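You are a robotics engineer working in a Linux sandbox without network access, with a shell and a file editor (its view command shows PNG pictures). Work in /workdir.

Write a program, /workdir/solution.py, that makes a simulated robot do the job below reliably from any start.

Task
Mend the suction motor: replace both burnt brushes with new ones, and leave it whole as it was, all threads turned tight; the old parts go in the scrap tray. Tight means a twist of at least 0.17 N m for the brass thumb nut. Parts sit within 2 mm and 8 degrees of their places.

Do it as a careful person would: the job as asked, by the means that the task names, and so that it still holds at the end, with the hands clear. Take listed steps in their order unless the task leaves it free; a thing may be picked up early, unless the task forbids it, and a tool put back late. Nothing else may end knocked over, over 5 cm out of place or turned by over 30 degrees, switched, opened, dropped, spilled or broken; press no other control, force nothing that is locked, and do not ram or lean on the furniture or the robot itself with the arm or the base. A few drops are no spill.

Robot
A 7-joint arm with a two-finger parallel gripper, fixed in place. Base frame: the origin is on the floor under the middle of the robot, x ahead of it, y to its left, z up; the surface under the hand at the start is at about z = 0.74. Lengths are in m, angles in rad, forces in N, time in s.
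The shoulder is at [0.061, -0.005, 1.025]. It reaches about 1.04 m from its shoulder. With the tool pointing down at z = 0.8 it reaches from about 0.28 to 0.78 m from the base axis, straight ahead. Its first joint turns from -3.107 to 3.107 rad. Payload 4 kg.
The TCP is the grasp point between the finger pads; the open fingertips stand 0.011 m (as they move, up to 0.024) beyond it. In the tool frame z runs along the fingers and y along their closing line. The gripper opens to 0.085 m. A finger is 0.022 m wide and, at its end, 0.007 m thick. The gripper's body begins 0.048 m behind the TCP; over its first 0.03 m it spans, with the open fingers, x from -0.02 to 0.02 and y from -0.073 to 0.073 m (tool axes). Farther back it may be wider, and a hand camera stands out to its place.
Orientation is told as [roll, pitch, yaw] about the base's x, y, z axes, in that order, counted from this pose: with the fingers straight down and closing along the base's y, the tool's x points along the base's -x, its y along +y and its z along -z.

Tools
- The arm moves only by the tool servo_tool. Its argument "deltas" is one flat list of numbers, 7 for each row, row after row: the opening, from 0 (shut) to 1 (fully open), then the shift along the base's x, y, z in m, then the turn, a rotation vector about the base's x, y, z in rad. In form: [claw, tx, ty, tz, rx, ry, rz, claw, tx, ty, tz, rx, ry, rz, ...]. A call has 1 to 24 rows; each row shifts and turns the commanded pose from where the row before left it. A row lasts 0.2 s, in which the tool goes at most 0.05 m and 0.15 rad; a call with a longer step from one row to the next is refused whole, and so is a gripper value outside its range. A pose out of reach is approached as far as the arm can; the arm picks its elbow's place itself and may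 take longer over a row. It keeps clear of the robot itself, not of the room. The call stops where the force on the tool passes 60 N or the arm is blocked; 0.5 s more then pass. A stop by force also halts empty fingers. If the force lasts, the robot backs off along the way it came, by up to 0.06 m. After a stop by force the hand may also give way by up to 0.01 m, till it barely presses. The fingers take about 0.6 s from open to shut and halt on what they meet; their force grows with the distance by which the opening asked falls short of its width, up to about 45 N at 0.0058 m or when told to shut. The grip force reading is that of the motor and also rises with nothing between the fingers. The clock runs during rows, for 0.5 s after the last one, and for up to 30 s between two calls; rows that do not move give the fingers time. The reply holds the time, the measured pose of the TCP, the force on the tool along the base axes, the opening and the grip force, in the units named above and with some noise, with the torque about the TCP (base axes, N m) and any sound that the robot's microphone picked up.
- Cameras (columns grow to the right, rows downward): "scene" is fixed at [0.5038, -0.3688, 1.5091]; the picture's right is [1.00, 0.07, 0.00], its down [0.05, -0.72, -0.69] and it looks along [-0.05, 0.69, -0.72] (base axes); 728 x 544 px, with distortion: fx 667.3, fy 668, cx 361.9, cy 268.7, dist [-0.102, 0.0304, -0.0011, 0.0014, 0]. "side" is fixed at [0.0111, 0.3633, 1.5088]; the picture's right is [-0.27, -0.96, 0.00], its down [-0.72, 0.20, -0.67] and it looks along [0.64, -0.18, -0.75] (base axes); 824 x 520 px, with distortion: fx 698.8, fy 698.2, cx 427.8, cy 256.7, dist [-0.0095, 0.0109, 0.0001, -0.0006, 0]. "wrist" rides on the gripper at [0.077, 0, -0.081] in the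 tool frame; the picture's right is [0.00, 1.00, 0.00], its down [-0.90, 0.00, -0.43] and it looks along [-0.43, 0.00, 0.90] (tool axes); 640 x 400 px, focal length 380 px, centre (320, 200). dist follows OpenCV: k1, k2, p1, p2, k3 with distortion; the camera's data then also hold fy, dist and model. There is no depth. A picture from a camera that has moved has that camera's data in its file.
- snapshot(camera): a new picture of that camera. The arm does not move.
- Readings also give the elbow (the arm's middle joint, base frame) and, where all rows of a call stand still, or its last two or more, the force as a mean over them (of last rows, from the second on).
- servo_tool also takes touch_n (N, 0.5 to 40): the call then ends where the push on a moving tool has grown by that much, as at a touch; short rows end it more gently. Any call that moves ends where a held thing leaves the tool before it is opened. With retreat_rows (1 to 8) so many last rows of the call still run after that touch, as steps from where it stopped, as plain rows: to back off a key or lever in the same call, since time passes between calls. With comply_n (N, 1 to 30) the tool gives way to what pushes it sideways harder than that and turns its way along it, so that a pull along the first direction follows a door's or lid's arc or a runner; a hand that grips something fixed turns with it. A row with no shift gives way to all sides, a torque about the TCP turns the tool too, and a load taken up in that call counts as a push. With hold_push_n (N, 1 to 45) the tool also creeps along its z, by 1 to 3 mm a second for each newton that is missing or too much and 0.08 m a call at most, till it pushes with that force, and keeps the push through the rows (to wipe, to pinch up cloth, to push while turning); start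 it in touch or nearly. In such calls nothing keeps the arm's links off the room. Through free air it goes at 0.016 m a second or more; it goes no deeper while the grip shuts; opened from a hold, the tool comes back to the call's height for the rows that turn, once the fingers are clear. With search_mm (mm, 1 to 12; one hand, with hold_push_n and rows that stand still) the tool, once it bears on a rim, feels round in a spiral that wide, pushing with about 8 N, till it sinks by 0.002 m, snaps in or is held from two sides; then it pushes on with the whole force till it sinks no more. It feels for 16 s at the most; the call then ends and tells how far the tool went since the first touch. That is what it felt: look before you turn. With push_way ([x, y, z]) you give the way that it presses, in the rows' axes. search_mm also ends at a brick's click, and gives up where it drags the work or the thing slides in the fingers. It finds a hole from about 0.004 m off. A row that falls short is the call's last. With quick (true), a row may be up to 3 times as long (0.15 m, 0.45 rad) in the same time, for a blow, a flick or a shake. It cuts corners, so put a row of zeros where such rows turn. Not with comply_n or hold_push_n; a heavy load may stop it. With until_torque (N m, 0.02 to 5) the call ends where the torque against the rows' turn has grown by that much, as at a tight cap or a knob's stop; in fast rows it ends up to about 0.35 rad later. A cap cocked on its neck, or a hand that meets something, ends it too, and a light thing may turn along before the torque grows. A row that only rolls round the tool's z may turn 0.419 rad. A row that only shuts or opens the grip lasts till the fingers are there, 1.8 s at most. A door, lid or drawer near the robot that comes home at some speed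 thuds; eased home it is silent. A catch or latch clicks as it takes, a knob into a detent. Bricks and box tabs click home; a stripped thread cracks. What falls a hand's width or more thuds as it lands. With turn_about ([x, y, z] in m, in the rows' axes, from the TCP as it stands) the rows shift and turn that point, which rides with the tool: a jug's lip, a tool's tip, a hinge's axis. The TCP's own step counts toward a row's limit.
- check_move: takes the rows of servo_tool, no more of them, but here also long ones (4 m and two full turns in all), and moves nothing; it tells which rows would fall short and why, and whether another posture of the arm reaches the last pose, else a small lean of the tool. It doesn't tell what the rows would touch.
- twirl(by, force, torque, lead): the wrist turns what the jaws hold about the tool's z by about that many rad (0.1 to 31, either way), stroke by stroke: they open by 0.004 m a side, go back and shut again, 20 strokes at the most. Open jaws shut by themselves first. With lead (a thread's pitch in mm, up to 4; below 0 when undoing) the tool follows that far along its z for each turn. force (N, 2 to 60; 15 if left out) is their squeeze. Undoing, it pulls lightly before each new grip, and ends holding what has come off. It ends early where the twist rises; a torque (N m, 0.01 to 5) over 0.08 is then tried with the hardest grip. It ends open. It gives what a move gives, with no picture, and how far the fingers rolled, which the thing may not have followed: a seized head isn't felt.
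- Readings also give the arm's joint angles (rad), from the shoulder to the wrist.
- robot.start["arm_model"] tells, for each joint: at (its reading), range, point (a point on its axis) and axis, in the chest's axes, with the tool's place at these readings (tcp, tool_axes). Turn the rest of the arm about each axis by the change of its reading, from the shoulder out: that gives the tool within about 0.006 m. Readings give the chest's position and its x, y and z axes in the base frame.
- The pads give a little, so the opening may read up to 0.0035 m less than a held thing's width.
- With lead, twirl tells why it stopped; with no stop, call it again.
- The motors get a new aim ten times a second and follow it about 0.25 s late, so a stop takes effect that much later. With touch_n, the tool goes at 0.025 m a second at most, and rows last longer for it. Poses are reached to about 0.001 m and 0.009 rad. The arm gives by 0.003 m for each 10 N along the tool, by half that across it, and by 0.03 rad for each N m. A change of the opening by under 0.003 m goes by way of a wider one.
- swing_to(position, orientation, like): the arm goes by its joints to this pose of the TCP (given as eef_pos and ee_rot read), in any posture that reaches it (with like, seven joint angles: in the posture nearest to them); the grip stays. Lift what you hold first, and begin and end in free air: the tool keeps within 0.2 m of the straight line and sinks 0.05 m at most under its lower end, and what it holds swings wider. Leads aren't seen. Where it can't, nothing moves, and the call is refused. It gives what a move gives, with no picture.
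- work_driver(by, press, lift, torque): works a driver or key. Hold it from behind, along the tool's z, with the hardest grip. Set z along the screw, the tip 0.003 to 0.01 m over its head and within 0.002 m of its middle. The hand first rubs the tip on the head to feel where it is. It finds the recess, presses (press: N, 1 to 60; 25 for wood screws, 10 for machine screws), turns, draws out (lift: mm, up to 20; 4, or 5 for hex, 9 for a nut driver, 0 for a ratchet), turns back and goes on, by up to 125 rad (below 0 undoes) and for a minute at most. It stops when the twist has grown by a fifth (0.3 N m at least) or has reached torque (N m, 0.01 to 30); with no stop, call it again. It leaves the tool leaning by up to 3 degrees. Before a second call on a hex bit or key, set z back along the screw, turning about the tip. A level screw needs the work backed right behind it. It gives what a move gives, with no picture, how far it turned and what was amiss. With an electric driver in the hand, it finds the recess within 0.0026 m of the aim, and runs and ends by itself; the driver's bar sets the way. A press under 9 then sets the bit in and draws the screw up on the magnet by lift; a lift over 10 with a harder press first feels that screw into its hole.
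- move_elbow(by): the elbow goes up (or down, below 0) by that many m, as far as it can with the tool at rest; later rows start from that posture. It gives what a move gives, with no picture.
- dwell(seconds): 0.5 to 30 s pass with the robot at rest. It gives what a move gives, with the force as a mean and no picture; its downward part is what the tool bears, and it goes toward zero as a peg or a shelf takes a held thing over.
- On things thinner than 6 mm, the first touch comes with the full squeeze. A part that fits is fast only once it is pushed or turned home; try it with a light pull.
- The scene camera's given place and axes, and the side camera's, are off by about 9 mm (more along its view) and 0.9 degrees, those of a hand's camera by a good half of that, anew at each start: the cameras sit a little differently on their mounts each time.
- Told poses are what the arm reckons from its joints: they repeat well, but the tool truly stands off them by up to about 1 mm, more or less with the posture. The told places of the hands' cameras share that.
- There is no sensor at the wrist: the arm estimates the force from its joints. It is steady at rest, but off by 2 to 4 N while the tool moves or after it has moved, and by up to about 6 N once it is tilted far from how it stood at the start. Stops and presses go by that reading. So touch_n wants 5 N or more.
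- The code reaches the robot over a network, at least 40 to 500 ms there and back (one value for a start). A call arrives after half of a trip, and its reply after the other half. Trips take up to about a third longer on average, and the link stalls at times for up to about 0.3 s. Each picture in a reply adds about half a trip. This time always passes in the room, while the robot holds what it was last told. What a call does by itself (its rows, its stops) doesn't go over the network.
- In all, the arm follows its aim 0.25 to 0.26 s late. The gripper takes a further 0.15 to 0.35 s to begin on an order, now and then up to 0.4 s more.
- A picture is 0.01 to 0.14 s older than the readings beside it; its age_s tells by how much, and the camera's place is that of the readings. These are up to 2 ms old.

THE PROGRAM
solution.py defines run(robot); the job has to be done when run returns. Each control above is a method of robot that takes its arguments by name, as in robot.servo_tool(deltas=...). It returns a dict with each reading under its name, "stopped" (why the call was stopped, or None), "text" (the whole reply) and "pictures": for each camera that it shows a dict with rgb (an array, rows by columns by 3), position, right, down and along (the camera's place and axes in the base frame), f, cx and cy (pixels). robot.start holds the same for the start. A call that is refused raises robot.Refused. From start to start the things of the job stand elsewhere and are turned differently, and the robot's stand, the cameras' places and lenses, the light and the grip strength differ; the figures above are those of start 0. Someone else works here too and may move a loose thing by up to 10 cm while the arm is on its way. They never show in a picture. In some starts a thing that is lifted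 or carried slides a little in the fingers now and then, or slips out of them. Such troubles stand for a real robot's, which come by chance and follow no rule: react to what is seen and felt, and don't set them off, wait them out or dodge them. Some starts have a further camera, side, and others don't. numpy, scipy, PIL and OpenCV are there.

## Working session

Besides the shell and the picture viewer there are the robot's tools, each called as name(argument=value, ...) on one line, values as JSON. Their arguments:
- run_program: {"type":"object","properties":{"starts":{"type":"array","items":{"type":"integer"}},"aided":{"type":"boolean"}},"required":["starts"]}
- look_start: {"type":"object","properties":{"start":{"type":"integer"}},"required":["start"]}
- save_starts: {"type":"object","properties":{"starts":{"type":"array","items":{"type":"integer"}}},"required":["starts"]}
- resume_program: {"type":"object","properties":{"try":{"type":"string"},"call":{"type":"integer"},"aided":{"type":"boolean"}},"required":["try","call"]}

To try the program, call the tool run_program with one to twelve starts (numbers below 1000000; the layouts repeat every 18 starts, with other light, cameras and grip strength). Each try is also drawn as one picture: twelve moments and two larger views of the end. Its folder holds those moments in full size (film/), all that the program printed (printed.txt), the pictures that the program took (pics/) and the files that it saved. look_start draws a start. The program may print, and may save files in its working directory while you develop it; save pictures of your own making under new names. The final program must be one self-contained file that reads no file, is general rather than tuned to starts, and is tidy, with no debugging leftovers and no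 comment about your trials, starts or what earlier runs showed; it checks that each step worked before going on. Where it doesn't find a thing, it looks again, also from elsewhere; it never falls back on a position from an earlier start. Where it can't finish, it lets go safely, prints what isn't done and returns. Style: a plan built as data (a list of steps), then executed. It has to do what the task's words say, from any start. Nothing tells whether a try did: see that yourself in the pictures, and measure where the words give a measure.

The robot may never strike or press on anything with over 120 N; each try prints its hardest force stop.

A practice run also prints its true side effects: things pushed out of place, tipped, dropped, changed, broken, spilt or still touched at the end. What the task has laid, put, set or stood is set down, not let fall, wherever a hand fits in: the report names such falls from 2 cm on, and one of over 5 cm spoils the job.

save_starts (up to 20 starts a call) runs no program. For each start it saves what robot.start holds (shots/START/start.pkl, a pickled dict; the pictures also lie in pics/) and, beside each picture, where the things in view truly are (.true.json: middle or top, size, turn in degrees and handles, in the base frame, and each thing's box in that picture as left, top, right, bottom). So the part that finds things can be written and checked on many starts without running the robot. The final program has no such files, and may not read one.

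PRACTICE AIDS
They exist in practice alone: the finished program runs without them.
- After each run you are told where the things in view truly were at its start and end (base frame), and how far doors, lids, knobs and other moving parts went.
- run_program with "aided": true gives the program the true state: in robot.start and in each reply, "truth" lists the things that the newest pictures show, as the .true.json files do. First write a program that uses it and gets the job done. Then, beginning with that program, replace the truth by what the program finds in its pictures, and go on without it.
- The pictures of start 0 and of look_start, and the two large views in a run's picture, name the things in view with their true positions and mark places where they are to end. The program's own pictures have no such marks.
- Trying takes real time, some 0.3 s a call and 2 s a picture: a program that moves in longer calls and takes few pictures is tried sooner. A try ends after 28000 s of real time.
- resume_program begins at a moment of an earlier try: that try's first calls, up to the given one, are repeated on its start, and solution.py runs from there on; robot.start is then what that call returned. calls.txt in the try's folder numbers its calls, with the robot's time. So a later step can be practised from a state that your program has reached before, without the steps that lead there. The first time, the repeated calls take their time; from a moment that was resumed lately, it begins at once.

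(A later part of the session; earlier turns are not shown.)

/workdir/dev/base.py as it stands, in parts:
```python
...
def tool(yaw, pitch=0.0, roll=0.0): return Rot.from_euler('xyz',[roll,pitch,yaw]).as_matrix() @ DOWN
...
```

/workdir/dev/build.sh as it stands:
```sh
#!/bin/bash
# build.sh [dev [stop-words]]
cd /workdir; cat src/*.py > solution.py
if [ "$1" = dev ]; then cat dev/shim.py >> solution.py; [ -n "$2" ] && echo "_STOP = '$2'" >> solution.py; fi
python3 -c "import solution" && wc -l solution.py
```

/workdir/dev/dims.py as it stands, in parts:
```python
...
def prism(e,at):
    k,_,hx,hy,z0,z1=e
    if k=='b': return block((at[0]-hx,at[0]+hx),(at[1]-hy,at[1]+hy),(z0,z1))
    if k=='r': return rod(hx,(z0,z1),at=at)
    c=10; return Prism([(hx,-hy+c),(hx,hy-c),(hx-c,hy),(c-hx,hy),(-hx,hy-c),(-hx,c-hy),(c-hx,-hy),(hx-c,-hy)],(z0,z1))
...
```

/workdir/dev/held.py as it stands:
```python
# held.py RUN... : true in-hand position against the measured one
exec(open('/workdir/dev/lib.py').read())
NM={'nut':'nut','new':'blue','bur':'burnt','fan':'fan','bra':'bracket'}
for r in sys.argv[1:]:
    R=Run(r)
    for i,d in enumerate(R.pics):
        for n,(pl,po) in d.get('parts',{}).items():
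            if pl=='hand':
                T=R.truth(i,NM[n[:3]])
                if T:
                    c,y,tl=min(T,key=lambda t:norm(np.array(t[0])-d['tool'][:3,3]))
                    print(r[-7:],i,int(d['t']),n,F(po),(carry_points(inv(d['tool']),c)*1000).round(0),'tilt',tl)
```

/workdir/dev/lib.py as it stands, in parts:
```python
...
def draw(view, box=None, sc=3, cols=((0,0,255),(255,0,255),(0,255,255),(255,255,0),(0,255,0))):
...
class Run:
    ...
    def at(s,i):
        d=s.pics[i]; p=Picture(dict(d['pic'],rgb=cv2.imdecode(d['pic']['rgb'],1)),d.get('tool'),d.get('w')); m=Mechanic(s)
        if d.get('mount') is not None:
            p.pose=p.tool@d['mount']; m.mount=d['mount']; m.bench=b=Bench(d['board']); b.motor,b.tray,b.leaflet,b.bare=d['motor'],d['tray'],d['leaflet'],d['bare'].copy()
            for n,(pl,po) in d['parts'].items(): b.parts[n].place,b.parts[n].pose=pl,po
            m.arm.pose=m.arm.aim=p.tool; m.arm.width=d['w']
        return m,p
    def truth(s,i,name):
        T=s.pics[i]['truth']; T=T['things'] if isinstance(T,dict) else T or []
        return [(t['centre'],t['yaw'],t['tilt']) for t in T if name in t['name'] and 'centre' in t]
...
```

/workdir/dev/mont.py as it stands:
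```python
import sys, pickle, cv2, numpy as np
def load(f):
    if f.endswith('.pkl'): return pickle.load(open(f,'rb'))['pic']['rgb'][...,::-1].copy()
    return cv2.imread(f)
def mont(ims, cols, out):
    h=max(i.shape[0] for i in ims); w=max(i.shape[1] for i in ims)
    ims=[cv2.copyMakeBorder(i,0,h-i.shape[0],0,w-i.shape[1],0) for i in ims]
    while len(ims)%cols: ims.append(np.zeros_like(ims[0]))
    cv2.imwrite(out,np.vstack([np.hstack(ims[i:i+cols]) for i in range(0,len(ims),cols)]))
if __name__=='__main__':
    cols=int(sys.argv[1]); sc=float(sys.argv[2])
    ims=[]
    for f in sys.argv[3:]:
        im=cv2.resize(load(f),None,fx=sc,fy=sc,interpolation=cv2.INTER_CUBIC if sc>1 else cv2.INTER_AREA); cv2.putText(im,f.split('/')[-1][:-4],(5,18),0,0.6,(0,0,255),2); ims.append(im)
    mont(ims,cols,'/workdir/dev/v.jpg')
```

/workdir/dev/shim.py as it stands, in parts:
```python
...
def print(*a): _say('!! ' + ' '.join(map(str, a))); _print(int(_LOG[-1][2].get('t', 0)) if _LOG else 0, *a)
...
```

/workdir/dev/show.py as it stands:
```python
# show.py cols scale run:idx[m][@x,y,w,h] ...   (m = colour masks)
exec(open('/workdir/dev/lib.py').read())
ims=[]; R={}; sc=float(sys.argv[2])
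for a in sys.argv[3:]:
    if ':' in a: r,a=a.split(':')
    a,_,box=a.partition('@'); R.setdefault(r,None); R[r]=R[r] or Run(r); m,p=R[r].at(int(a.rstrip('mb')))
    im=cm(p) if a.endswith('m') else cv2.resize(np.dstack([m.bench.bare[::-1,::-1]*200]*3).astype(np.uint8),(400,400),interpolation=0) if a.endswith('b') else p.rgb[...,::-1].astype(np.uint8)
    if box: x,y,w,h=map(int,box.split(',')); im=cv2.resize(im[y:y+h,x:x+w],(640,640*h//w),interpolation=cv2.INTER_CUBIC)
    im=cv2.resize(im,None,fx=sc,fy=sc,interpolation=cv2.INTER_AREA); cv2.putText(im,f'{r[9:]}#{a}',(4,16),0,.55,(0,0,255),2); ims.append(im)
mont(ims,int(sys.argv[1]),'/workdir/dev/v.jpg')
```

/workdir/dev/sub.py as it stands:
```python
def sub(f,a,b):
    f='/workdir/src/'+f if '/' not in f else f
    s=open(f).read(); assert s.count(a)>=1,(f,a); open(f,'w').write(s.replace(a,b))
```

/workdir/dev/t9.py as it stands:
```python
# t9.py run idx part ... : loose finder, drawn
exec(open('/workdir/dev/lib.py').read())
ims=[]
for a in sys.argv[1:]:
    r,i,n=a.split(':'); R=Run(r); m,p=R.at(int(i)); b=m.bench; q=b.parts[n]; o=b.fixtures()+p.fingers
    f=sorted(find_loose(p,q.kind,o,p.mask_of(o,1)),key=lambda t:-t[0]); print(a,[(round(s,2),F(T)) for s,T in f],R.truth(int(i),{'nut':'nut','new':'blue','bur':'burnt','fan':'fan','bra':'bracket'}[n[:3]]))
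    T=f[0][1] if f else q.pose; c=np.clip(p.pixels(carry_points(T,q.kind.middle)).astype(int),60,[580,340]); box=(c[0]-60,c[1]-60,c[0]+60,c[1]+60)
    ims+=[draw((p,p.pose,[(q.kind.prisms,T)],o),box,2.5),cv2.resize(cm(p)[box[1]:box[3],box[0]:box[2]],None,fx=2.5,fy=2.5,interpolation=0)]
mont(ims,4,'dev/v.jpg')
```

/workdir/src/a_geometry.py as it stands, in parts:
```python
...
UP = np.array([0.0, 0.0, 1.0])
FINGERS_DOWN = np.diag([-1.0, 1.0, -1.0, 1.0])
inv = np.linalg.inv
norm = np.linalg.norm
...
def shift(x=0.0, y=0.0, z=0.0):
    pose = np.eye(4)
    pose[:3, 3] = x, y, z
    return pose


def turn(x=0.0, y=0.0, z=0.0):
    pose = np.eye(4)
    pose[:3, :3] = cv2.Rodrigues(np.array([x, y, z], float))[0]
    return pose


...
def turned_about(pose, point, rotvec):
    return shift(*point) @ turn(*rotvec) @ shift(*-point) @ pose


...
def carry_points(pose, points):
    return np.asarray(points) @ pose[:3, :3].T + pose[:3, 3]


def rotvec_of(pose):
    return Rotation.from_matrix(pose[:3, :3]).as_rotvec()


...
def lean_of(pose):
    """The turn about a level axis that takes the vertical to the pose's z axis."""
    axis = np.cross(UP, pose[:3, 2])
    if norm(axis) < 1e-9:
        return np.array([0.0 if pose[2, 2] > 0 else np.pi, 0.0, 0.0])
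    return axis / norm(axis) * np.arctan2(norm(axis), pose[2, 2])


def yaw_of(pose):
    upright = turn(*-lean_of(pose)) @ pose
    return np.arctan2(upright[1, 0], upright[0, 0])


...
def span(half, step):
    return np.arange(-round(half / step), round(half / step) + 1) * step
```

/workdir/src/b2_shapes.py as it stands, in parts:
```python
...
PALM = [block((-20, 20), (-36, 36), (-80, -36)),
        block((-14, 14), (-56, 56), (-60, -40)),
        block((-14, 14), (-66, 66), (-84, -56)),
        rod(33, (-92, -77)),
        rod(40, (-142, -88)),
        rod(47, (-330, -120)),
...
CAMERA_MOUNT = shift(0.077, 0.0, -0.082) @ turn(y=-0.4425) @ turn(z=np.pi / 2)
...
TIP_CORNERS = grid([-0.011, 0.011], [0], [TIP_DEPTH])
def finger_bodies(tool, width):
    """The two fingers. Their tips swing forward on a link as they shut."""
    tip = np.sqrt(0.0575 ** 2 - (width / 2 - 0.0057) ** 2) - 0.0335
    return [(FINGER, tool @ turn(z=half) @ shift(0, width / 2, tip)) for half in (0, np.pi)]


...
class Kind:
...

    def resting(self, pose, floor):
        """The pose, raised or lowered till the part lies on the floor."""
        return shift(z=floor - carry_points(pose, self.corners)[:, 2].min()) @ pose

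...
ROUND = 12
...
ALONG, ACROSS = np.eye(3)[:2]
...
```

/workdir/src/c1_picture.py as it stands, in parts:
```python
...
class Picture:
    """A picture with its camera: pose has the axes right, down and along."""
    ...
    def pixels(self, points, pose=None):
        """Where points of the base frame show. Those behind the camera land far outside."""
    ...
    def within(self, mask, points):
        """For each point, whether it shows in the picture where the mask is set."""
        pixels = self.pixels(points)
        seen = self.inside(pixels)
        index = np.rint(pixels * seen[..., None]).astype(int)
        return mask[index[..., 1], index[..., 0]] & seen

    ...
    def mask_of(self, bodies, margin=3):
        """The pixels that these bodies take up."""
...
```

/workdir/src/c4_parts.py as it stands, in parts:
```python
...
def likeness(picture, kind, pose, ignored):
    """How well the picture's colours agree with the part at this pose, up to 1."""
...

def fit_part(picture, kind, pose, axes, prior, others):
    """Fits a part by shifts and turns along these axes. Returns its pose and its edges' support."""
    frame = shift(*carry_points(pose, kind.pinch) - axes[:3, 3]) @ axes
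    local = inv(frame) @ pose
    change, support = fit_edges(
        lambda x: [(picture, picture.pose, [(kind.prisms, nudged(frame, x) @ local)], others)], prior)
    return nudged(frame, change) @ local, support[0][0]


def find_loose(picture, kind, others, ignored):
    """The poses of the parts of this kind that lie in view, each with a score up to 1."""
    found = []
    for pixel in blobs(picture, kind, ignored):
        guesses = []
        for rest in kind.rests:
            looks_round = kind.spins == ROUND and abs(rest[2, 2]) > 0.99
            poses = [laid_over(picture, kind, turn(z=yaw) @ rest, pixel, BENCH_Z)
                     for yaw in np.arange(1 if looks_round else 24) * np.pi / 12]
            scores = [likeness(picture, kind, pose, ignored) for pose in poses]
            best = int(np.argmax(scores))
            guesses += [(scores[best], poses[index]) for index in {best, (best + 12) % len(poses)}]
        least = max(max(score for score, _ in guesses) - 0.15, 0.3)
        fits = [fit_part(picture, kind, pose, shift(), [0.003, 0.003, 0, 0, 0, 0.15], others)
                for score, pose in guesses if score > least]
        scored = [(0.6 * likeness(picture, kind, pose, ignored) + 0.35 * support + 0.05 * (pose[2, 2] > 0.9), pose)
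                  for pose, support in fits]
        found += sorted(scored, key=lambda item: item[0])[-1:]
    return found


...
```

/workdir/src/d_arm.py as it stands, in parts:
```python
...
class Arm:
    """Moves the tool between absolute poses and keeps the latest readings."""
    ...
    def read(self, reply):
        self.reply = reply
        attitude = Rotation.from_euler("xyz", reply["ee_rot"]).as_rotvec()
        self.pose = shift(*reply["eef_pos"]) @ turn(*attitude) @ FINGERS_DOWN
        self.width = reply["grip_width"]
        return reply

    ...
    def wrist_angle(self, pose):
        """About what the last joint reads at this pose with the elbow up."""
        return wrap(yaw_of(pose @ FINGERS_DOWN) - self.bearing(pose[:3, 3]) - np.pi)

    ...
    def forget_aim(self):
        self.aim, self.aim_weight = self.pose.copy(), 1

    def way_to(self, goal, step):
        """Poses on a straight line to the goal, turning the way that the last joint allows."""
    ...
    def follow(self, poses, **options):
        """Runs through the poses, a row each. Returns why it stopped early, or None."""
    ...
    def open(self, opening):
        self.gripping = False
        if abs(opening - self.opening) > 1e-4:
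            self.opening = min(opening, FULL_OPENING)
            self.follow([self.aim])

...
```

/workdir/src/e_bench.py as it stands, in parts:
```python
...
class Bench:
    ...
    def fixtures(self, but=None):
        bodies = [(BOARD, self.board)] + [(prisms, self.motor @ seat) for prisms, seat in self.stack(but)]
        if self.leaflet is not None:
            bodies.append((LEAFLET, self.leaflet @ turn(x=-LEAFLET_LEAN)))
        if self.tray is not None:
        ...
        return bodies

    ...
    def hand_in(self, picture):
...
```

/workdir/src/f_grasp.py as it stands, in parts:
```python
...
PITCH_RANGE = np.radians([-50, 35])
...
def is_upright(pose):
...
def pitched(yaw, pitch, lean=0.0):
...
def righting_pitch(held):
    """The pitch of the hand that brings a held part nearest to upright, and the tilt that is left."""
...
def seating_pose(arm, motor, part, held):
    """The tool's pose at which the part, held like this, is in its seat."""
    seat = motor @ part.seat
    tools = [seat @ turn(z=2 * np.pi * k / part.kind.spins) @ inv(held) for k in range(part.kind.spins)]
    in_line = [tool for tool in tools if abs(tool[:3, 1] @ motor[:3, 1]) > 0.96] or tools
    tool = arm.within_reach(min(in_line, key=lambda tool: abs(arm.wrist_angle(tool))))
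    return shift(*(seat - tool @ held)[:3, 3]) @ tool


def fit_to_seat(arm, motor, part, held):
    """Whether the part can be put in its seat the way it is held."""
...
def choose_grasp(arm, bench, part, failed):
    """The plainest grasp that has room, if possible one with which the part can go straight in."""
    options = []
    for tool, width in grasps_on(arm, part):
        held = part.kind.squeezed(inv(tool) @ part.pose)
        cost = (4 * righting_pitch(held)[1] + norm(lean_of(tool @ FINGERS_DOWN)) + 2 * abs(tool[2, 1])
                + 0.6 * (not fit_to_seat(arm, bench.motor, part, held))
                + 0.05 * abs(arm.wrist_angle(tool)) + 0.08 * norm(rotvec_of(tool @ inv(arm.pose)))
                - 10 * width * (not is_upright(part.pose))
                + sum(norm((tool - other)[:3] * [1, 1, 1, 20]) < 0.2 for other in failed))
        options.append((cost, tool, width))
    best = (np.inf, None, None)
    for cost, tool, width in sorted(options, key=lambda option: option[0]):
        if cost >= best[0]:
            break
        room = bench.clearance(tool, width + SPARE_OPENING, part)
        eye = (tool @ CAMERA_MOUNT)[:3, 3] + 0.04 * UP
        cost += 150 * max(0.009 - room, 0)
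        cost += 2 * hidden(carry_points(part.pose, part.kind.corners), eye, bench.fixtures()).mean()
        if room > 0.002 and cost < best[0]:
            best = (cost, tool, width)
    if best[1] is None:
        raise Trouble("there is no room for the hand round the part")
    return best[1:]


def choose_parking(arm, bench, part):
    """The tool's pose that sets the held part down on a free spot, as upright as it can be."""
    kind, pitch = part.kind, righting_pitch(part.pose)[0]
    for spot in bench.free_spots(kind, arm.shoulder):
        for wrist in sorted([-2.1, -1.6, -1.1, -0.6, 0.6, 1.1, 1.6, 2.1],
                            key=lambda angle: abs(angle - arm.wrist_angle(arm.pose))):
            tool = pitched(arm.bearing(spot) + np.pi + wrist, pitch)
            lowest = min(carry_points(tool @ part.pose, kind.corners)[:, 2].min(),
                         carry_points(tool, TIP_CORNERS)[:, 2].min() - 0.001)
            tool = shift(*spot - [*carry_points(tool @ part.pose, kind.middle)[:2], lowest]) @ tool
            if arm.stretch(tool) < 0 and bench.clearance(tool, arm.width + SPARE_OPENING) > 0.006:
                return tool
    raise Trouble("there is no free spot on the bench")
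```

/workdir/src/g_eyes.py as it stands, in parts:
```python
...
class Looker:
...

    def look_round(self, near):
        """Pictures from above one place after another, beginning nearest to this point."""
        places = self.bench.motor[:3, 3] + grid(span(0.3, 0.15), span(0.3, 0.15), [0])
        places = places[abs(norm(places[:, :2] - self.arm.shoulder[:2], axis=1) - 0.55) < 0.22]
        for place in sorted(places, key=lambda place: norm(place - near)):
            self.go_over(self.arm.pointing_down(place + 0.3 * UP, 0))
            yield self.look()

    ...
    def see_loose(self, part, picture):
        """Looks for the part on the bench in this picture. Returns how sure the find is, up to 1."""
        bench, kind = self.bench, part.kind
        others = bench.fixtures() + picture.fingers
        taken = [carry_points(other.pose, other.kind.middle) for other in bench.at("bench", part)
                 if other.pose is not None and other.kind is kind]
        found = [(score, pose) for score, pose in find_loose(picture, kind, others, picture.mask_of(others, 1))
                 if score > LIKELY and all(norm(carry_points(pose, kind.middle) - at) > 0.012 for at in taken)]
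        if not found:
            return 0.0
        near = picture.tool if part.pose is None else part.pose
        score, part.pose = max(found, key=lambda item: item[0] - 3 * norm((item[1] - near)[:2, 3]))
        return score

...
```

```bash
cd /workdir && cat > /tmp/q.py <<'E'
exec(open('/workdir/dev/lib.py').read())
class S: pass
for s in range(0,18,4):
    r=S(); r.start=pickle.load(open(f'shots/{s}/start.pkl','rb')); a=Arm(r); M=inv(a.pose)@Picture(r.start['pictures']['wrist']).pose; print(M[:3,3]*1000,rotvec_of(inv(CAMERA_MOUNT)@M)*1000)
for r in ('018_start25','018_start34','018_start27','017_start20'):
    R=Run(r); C=[]
    for i,d in enumerate(R.pics):
        if 'tool' in d:
            p=Picture(dict(d['pic'],rgb=np.zeros((2,2,3)))); C.append(((p.pose@inv(M))-d['tool'])[:3,3]*1000)
    print(r,np.mean(C,0),np.std(C,0))
    # successive replies with no motion commanded
    D=[(np.array(b[2]['eef_pos'])-a[2]['eef_pos'])*1000 for a,b in zip(R.log,R.log[1:]) if b[0]=='servo_tool' and len(b[1])==1 and not np.any(np.reshape(b[1]['deltas'],(-1,7))[:,1:]) and b[1]['deltas'][0]>.2 and a[2]['finger_force']<2]
    print(np.round(D,1).tolist())
E
python3 /tmp/q.py; ls runs/018_start25/pics | head -8; cat runs/018_start25/pics/*wrist.json | head -c 700
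```

```text
[ 76.17   0.13 -82.95] [-2.22 -0.19 -0.27]
[ 77.1  -0.9 -82.6] [-3.66  1.43  1.59]
[ 78.   -0.6 -82.9] [-3.66  0.65  1.1 ]
[ 76.3  -0.2 -82.4] [-1.52  1.33  0.62]
[ 75.62   0.43 -82.78] [-2.97  0.54  0.99]
018_start25 [ 1.28 -0.46 -0.26] [1.12 0.75 0.36]
[[0.0, 0.0, -0.1], [0.0, -0.2, -0.1], [0.0, 0.1, -0.4], [0.4, 0.2, 0.9], [0.0, 0.1, -0.2], [0.8, 0.5, -0.4], [0.0, 0.2, 0.7], [-1.1, 0.2, 0.0], [0.3, 0.4, -0.3], [-0.1, 0.1, 0.0], [0.0, -0.1, 0.1], [-0.1, -0.1, -0.1], [0.0, 0.0, 0.0], [0.3, 0.3, -0.2]]
018_start34 [ 0.85  1.06 -0.47] [0.91 0.87 0.4 ]
[[-0.3, -0.5, -0.3], [0.0, -0.3, 0.0], [0.1, 0.1, 0.4], [0.0, -0.1, -0.4], [-0.1, 0.3, -0.2], [-0.2, -0.1, -1.0], [0.2, 0.1, -0.2], [0.8, 0.5, -0.2], [0.1, 0.3, 0.2], [0.0, 0.0, 0.1], [0.0, 0.0, 0.0], [0.1, 0.0, 0.0], [0.0, 0.1, 0.0], [-0.3, -0.2, 0.2], [0.2, 0.0, 0.1]]
018_start27 [ 0.89 -0.69 -0.12] [1.13 0.86 0.36]
[[-0.3, 0.6, -0.4], [0.0, 0.0, -0.1], [-0.1, 0.1, -0.4], [0.1, 0.1, 1.4], [-1.9, 0.4, -0.1], [-0.3, 0.5, 0.1], [0.0, -0.1, 0.1], [-0.5, 1.5, -0.1], [0.1, -0.1, 0.2], [0.0, 0.0, 0.1], [0.0, 0.0, 0.0], [0.0, 0.0, 0.0], [0.0, 0.0, 0.0], [-0.1, 0.0, 0.0], [0.0, 0.0, 0.1], [0.6, 0.5, -0.6]]
017_start20 [-0.58 -0.27 -0.39] [0.64 0.99 0.32]
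[]
000_scene.json
000_scene.png
000_side.json
000_side.png
000_wrist.json
000_wrist.png
001_scene.json
001_scene.png
{"position": [0.1258, 0.4124, 1.1282], "right": [0.0007, 1.0, 0.0013], "down": [0.9026, -0.0012, 0.4305], "along": [0.4305, 0.0009, -0.9026], "f": 379.9, "cx": 320.0, "cy": 200.0, "age_s": 0.027}{"position": [0.6893, 0.3465, 1.1336], "right": [0.4826, -0.8758, -0.0011], "down": [-0.7925, -0.4372, 0.4253], "along": [-0.373, -0.2044, -0.905], "f": 379.9, "cx": 320.0, "cy": 200.0, "age_s": 0.042}{"position": [0.5268, 0.3883, 1.1218], "right": [0.7172, 0.6969, 0.0019], "down": [0.6269, -0.6464, 0.4351], "along": [0.3044, -0.3109, -0.9004], "f": 379.9, "cx": 320.0, "cy": 200.0, "age_s": 0.052}{"position": [0.551, 0.3628, 1.0219], "right": [0.7176, 0.6963, 0.0015], "down": [0.6266, -0.6467, 0.4349
```

```bash
cd /workdir && cat > /tmp/q.py <<'E'
exec(open('/workdir/dev/lib.py').read())
for p in (-55,-50,-45,-40,-35,35,45,55,65,72):
    t=shift(z=0.021)@pitched(0,np.radians(p))@shift(z=-0.018); cam=t@CAMERA_MOUNT
    print(p,[int(1000*carry_points(t, prism.corners)[:, 2].min()) for prism in PALM],'tip',carry_points(t,TIP_CORNERS)[:,2].min().round(4),'cam',(cam[:3,3]*1000).round(0),'fingers',min(carry_points(po,pr.corners)[:,2].min() for prs,po in finger_bodies(t,.03) for pr in prs).round(3))
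E
python3 /tmp/q.py; sed -n '/1103.6 !!/,/1119.8 !!/p' runs/017_start21/trace.txt | cut -c1-150;  python3 dev/show.py 2 0.8 018_start33:55 56 017_start21:62 63
```

```text
-55 [35, 42, 51, 48, 49, 61, 99, -15, 29] tip 0.0085 cam [-126.    0.   15.] fingers 0.009
-50 [40, 47, 57, 56, 58, 73, 104, -3, 45] tip 0.0087 cam [-126.    0.   26.] fingers 0.009
-45 [45, 52, 63, 64, 67, 85, 108, 8, 62] tip 0.009 cam [-125.    0.   37.] fingers 0.009
-40 [49, 56, 68, 72, 76, 96, 112, 20, 77] tip 0.0093 cam [-123.    0.   48.] fingers 0.01
-35 [53, 60, 73, 79, 84, 107, 115, 32, 93] tip 0.0098 cam [-120.    0.   59.] fingers 0.01
35 [53, 60, 73, 79, 84, 107, 60, 110, 161] tip 0.0098 cam [ -6.   0. 147.] fingers 0.01
45 [45, 52, 63, 64, 67, 85, 40, 104, 146] tip 0.009 cam [ 16.   0. 146.] fingers 0.009
55 [35, 42, 51, 48, 49, 61, 20, 96, 128] tip 0.0085 cam [ 38.   0. 141.] fingers 0.009
65 [25, 32, 39, 31, 29, 36, 0, 85, 105] tip 0.0085 cam [ 58.   0. 133.] fingers 0.008
72 [18, 25, 30, 18, 15, 18, -12, 76, 88] tip 0.0087 cam [ 71.   0. 125.] fingers 0.008
1103.6 !! Trouble with 'screw the first thumb nut tight': the part slipped out of the fingers
1106.0 pic#61 call 478 find w=32.0 elbow 1.40
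1106.0 find_loose  -> 0.88 <425.3 359.1 746.3 y-33.0 l39.6,61.1>
1106.0 choose_grasp  -> <440.1 345.1 770.1 y-33.0 l10.1,-6.5v> 0.0226
1113.4 pic#62 call 481 pick_up w=32.0 elbow 1.34
1113.4 find_loose  -> 0.88 <425.0 358.9 746.3 y-33.4 l40.0,60.8>
1113.4 choose_grasp  -> <439.6 344.7 770.1 y-33.4 l10.0,-6.6v> 0.0226
1117.1 feel <439.6 344.7 770.1 y-33.4 l10.0,-6.6v><440.2 345.3 770.2 y-33.4 l10.0,-6.5v>  -> 0.0008
1119.8 pic#63 call 486 pick_up w=22.8 elbow 1.33
1119.8 measure_held  -> <20.3 -0.0 24.5 y0.1 l0.2,-107.1> 0.95
1119.8 !! Trouble with 'screw the first thumb nut tight': there is no free spot on the bench
```

View /workdir/dev/v.jpg

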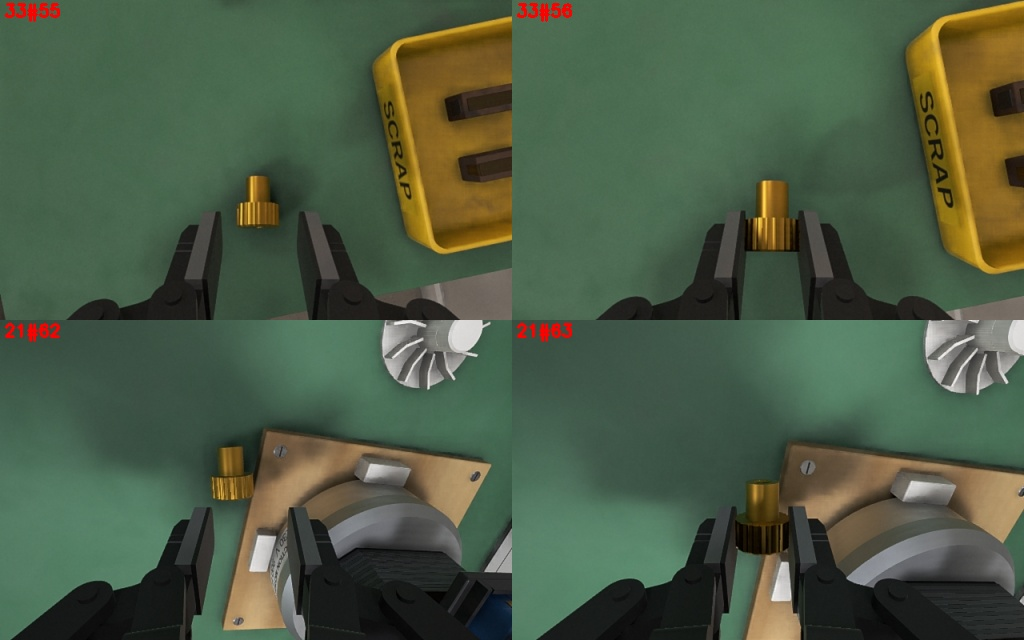

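```bash
cd /workdir && grep -n "PITCH" src/*.py | grep -v THREAD && sed -n '/def move/,/def feel(/p' src/d_arm.py && ls runs | tail -9
```

```text
src/f_grasp.py:4:PITCH_RANGE = np.radians([-50, 35])
src/f_grasp.py:5:PITCHES = np.radians([0, -12, 12, -25, 25, -37, 35, -50])
src/f_grasp.py:19:    pitches = np.linspace(*PITCH_RANGE, 171)
src/f_grasp.py:46:    for (line, width), half, pitch, lean in product(kind.holds, (-np.pi / 2, np.pi / 2), PITCHES, LEANS):
    def move(self, goal, step=ROW_SHIFT):
        """Goes through free air, and learns from where it ends what the motors aim at."""
        for _ in range(3):
            stopped = self.follow(self.way_to(goal, step))
            if stopped and "left the tool" not in stopped:
                raise Trouble(f"the arm was stopped on its way: {stopped}")
            miss = inv(self.aim) @ self.pose
            if not stopped and is_small(miss, 0.002, 0.02):
                self.aim_weight = min(self.aim_weight + 1, 5)
                self.aim = nudged(self.aim, np.r_[miss[:3, 3], rotvec_of(miss)] / self.aim_weight)
                return
            self.forget_aim()
        raise Trouble("the arm does not get where it should")

    def feel(self, goal, newtons, step=0.002):
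017_start32
018_start25
018_start27
018_start32
018_start33
018_start34
018_start35
018_start36
018_start37
```

```bash
cd /workdir && cat > /tmp/p3.py <<'E'
exec(open('/workdir/dev/sub.py').read())
sub('f_grasp.py','np.radians([-50, 35])','np.radians([-40, 52])')
sub('f_grasp.py','[0, -12, 12, -25, 25, -37, 35, -50]','[0, -12, 12, -25, 25, -37, 37, 50]')
sub('f_grasp.py','np.linspace(*PITCH_RANGE, 171)','np.linspace(*PITCH_RANGE, 185)')
sub('d_arm.py','''        for _ in range(3):
            stopped = self.follow(self.way_to(goal, step))
''','''        for settled in (False, True) * 2:
            way = self.way_to(goal, step)
            stopped = self.follow(way + way[-1:])
''')
sub('d_arm.py','''                return
            self.forget_aim()
''','''                return
            if settled:
                self.forget_aim()
''')
sub('c4_parts.py','''def fit_part(picture, kind, pose, axes, prior, others):''','''def fit_part(picture, kind, pose, axes, prior, others, **options):''')
sub('c4_parts.py','''others)], prior)''','''others)], prior, **options)''')
sub('c4_parts.py','''        fits = [fit_part(picture, kind, pose, shift(), [0.003, 0.003, 0, 0, 0, 0.15], others)
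                for score, pose in guesses if score > least]''','''        fits = [fit_part(picture, kind, jiggled(picture, kind, pose, ignored), shift(),
                         [0.003, 0.003, 0, 0, 0, 0.15], others)
                for score, pose in guesses if score > least]''')
sub('c4_parts.py','''def fit_part(picture, kind, pose, axes, prior, others, **options):''','''def jiggled(picture, kind, pose, ignored):
    """The pose, shifted and turned on its floor for as long as the colours agree better."""
    score = likeness(picture, kind, pose, ignored)
    for _ in range(6):
        middle = carry_points(pose, kind.middle)
        near = [turned_about(pose, middle, angle * UP) for angle in (-0.05, 0.05)]
        near += [shift(*0.0012 * step) @ pose for step in (ALONG, -ALONG, ACROSS, -ACROSS)]
        scores = [likeness(picture, kind, other, ignored) for other in near]
        if max(scores) <= score:
            break
        score, pose = max(scores), near[np.argmax(scores)]
    return pose


def fit_part(picture, kind, pose, axes, prior, others):''')
sub('c4_parts.py','''others)], prior, **options)''','''others)], prior)''')
sub('c4_parts.py','''max(max(score for score, _ in guesses) - 0.15, 0.3)''','''max(max(score for score, _ in guesses) - 0.2, 0.2)''')
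# keep the way round that a part had
sub('b2_shapes.py','''    def resting(self''','''    def spun(self, pose):
        """The poses that look the same as this one, beginning with itself."""
        return [pose @ turn(z=2 * np.pi * k / self.spins) for k in range(self.spins)]

    def spun_like(self, pose, other):
        """Of the poses that look the same as this one, that which is turned most like the other."""
        angle = yaw_of(inv(pose) @ other)
        step = 2 * np.pi / self.spins
        return pose @ turn(z=angle if self.spins == ROUND else step * round(angle / step))

    def resting(self''')
sub('g_eyes.py','''        score, part.pose = max(found, key=lambda item: item[0] - 3 * norm((item[1] - near)[:2, 3]))
''','''        score, pose = max(found, key=lambda item: item[0] - 3 * norm((item[1] - near)[:2, 3]))
        part.pose = kind.spun_like(pose, near) if is_upright(pose) and is_upright(near) else pose
''')
sub('f_grasp.py','''    tools = [seat @ turn(z=2 * np.pi * k / part.kind.spins) @ inv(held) for k in range(part.kind.spins)]
''','''    tools = [pose @ inv(held) for pose in part.kind.spun(seat)]
''')
sub('f_grasp.py','''        cost = (4 * righting_pitch(held)[1] + norm(lean_of(tool @ FINGERS_DOWN)) + 2 * abs(tool[2, 1])
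                + 0.6 * (not fit_to_seat(arm, bench.motor, part, held))
''','''        spin = yaw_of(inv(bench.motor @ part.seat) @ seating_pose(arm, bench.motor, part, held) @ held)
        cost = (4 * righting_pitch(held)[1] + norm(lean_of(tool @ FINGERS_DOWN)) + 2 * abs(tool[2, 1])
                + 0.6 * (not fit_to_seat(arm, bench.motor, part, held))
                + 0.4 * (abs(spin) > 0.1 and not part.kind.thread)
''')
sub('f_grasp.py','''        for wrist in sorted([-2.1, -1.6, -1.1, -0.6, 0.6, 1.1, 1.6, 2.1],
                            key=lambda angle: abs(angle - arm.wrist_angle(arm.pose))):''','''        for wrist in sorted(span(2.5, 0.5), key=lambda angle: abs(angle - np.clip(arm.wound, -1.8, 1.8))):''')
E
python3 /tmp/p3.py && dev/build.sh dev && time python3 dev/t9.py '018_start32:22:bracket' '018_start36:22:bracket' '018_start37:22:bracket' '018_start35:22:bracket' | cut -c1-150
cat > dev/t11.py <<'E'
# every loose part in every picture against the truth
exec(open('/workdir/dev/lib.py').read())
NM={'nut':'nut','new':'blue','bur':'burnt','fan':'fan','bra':'bracket'}
for r in sys.argv[1:]:
    R=Run(r); out=[]; worst={}
    for i,d in enumerate(R.pics):
        if d.get('who',[''])[-1] in ('park','find','pick_up'):
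            m,p=R.at(i); b=m.bench; o=b.fixtures()+b.hand_in(p)
            for n in ('fan','bracket','nut 1','new brush 1','burnt brush 1'):
                k=b.parts[n].kind; T=[np.array(t[0]) for t in R.truth(i,NM[n[:3]]) if t[0][2]<.76]
                for s,po in find_loose(p,k,o,p.mask_of(o,1)):
                    c=carry_points(po,k.middle); e=min([norm(c-t) for t in T],default=1)
                    if e>.008 and s>.55: out.append(f'#{i} FALSE {n[:3]} {s:.2f}')
                    if e<=.008 and norm((c-p.tool[:3,3])[:2])<.03: worst[n[:3]]=min(worst.get(n[:3],(1,0)),(round(float(s),2),i))
    print(r,worst,out)
E
time python3 dev/t11.py 018_start25 018_start33
```

```text
1554 solution.py
018_start32:22:bracket [(np.float64(0.84), '<449.2 326.9 740.0 y-23.1 l0.0,0.0>'), (np.float64(0.46), '<421.5 187.2 740.0 y-179.8 l0.0,0.0>'), (np.flo
018_start36:22:bracket [(np.float64(0.82), '<331.0 238.3 740.0 y-21.9 l0.0,0.0>'), (np.float64(0.36), '<313.1 110.7 763.6 y-0.0 l-0.0,-26.4v>')] [([0.
018_start37:22:bracket [(np.float64(0.84), '<488.7 75.6 740.0 y-81.6 l0.0,0.0>'), (np.float64(0.52), '<594.6 18.1 763.6 y105.5 l25.5,7.0v>'), (np.floa
018_start35:22:bracket [(np.float64(0.86), '<308.4 368.9 740.0 y-35.8 l0.0,0.0>'), (np.float64(0.51), '<209.2 287.7 763.6 y69.1 l24.7,-9.4v>'), (np.fl
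018_start25 {'fan': (0.92, 57), 'nut': (0.86, 46), 'bra': (0.85, 42), 'new': (0.87, 37)} ['#9 FALSE fan 0.80', '#10 FALSE fan 0.59', '#10 FALSE fan 0.66', '#10 FALSE bra 0.59', '#18 FALSE fan 0.59', '#22 FALSE fan 0.68', '#22 FALSE nut 0.59', '#32 FALSE fan 0.71', '#32 FALSE bra 0.62', '#33 FALSE fan 0.57', '#41 FALSE fan 0.62', '#46 FALSE bra 0.60', '#48 FALSE bur 0.64', '#51 FALSE fan 0.73', '#51 FALSE bra 0.69', '#51 FALSE bra 0.59', '#58 FALSE fan 0.56']
018_start33 {'fan': (0.95, 10), 'nut': (0.86, 47), 'bra': (0.84, 22), 'new': (0.84, 32)} ['#9 FALSE fan 0.63', '#18 FALSE fan 0.70', '#18 FALSE bur 0.72', '#21 FALSE fan 0.68', '#42 FALSE fan 0.69', '#44 FALSE bur 0.70', '#47 FALSE fan 0.71', '#49 FALSE fan 0.66', '#49 FALSE bra 0.69', '#49 FALSE bra 0.57', '#52 FALSE fan 0.58']
real	0m4.867s
user	0m4.890s
sys	0m0.127s

real	0m39.268s
user	0m39.246s
sys	0m0.192s
```

```bash
cd /workdir && cat > dev/t11.py <<'E'
# every loose part in every picture against the truth; false finds are drawn
exec(open('/workdir/dev/lib.py').read())
NM={'nut':'nut','new':'blue','bur':'burnt','fan':'fan','bra':'bracket'}
ims=[]
for r in sys.argv[1:]:
    R=Run(r); out=[]; worst={}
    for i,d in enumerate(R.pics):
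        if d.get('who',[''])[-1] in ('park','find','pick_up','look_round'):
            m,p=R.at(i); b=m.bench; o=b.fixtures()+b.hand_in(p)
            for n in ('fan','bracket','nut 1','new brush 1','burnt brush 1'):
                k=b.parts[n].kind; T=[np.array(t[0]) for t in R.truth(i,NM[n[:3]]) if t[0][2]<.76]+[q.pose[:3,3]+k.middle for q in b.at('bench') if q.kind is k and q.pose is not None]
                for s,po in find_loose(p,k,o,p.mask_of(o,1)):
                    c=carry_points(po,k.middle); e=min([norm(c-t) for t in T],default=1)
                    if e>.008 and s>.6:
                        out.append(f'#{i} {n[:3]} {s:.2f}'); c=np.clip(p.pixels(c).astype(int),80,[560,320])
                        im=draw((p,p.pose,[(k.prisms,po)],o),(c[0]-80,c[1]-80,c[0]+80,c[1]+80),1.25); cv2.putText(im,r[9:]+out[-1],(2,14),0,.45,(0,255,255),1); ims.append((s,im))
                    if e<=.008 and norm((c-p.tool[:3,3])[:2])<.03: worst[n[:3]]=min(worst.get(n[:3],(1,0)),(round(float(s),2),i))
    print(r,worst,out)
if ims: mont([im for s,im in sorted(ims,key=lambda t:-t[0])[:18]],6,'dev/v.jpg')
E
python3 dev/t11.py 018_start25 018_start33 018_start27
```

```text
018_start25 {'fan': (0.92, 57), 'nut': (0.86, 46), 'bra': (0.85, 42), 'new': (0.87, 37)} ['#9 fan 0.80', '#10 fan 0.66', '#22 fan 0.68', '#32 fan 0.71', '#32 bra 0.62', '#41 fan 0.62', '#48 bur 0.64', '#51 fan 0.73', '#51 bra 0.69']
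018_start33 {'fan': (0.95, 10), 'nut': (0.86, 47), 'bra': (0.84, 22), 'new': (0.84, 32)} ['#9 fan 0.63', '#18 fan 0.70', '#18 bur 0.72', '#21 fan 0.68', '#42 fan 0.69', '#44 bur 0.70', '#47 fan 0.71', '#49 fan 0.66', '#49 bra 0.69']
018_start27 {'fan': (0.92, 64), 'nut': (0.87, 53), 'bra': (0.84, 49), 'new': (0.81, 38)} ['#35 fan 0.67', '#37 fan 0.64', '#39 bur 0.74', '#45 fan 0.66', '#49 fan 0.63', '#50 fan 0.67', '#53 bra 0.60', '#55 fan 0.68', '#59 fan 0.68', '#60 fan 0.67', '#60 bra 0.64', '#64 bur 0.68']
```

View /workdir/dev/v.jpg

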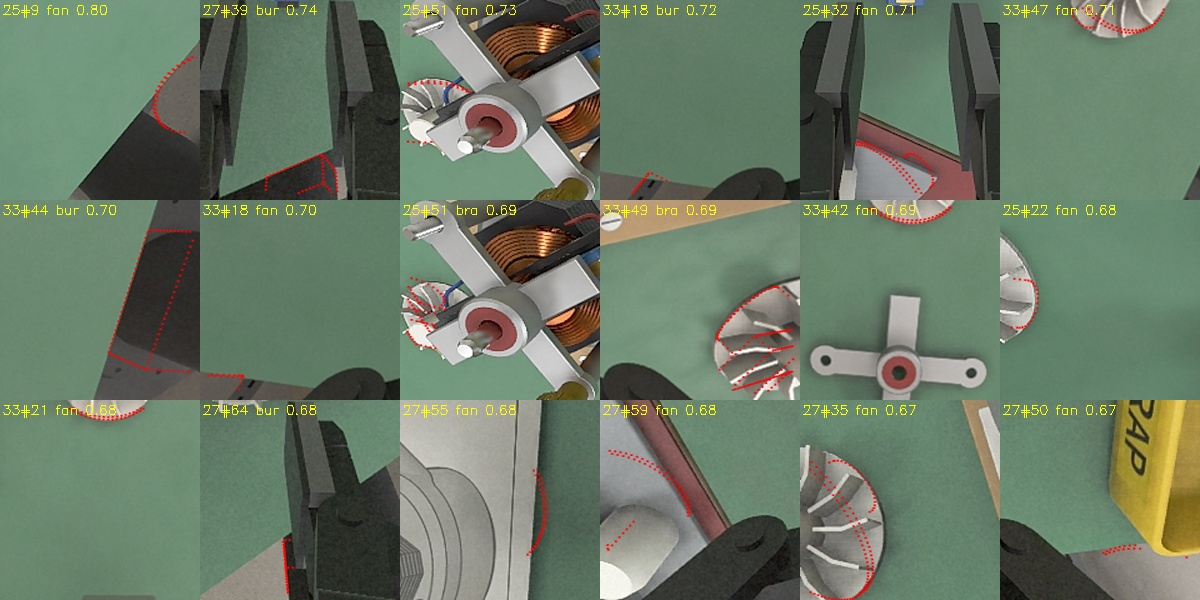

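```bash
cd /workdir && cat > /tmp/p4.py <<'E'
exec(open('/workdir/dev/sub.py').read())
sub('c4_parts.py','''        scored = [(0.6 * likeness(picture, kind, pose, ignored) + 0.35 * support + 0.05 * (pose[2, 2] > 0.9), pose)
                  for pose, support in fits]
''','''        scored = [(credit(picture, kind, pose, support, ignored), pose) for pose, support in fits]
''')
sub('c4_parts.py','''def find_loose(''','''def credit(picture, kind, pose, support, ignored):
    """How far to believe a fit, up to 1."""
    shown = picture.within(~ignored, carry_points(pose, np.vstack([prism.skin for prism in kind.prisms]))).mean()
    return (0.6 * likeness(picture, kind, pose, ignored) + 0.35 * support + 0.05 * (pose[2, 2] > 0.9)
            - 0.5 * max(0.85 - shown, 0))


def find_loose(''')
E
python3 /tmp/p4.py && python3 dev/t11.py 018_start25 018_start33 018_start27 018_start34 && dev/build.sh dev
```

```text
018_start25 {'fan': (0.92, 57), 'nut': (0.86, 46), 'bra': (0.85, 42), 'new': (0.87, 37)} ['#48 bur 0.64']
018_start33 {'fan': (0.95, 10), 'nut': (0.86, 47), 'bra': (0.84, 22), 'new': (0.84, 32)} ['#44 bur 0.65']
018_start27 {'fan': (0.92, 64), 'nut': (0.87, 53), 'bra': (0.84, 49), 'new': (0.81, 38)} ['#37 fan 0.60', '#39 bur 0.65', '#55 fan 0.63']
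018_start34 {'fan': (0.89, 63), 'nut': (0.8, 57), 'bra': (0.81, 22), 'new': (0.69, 42)} []
1560 solution.py
```

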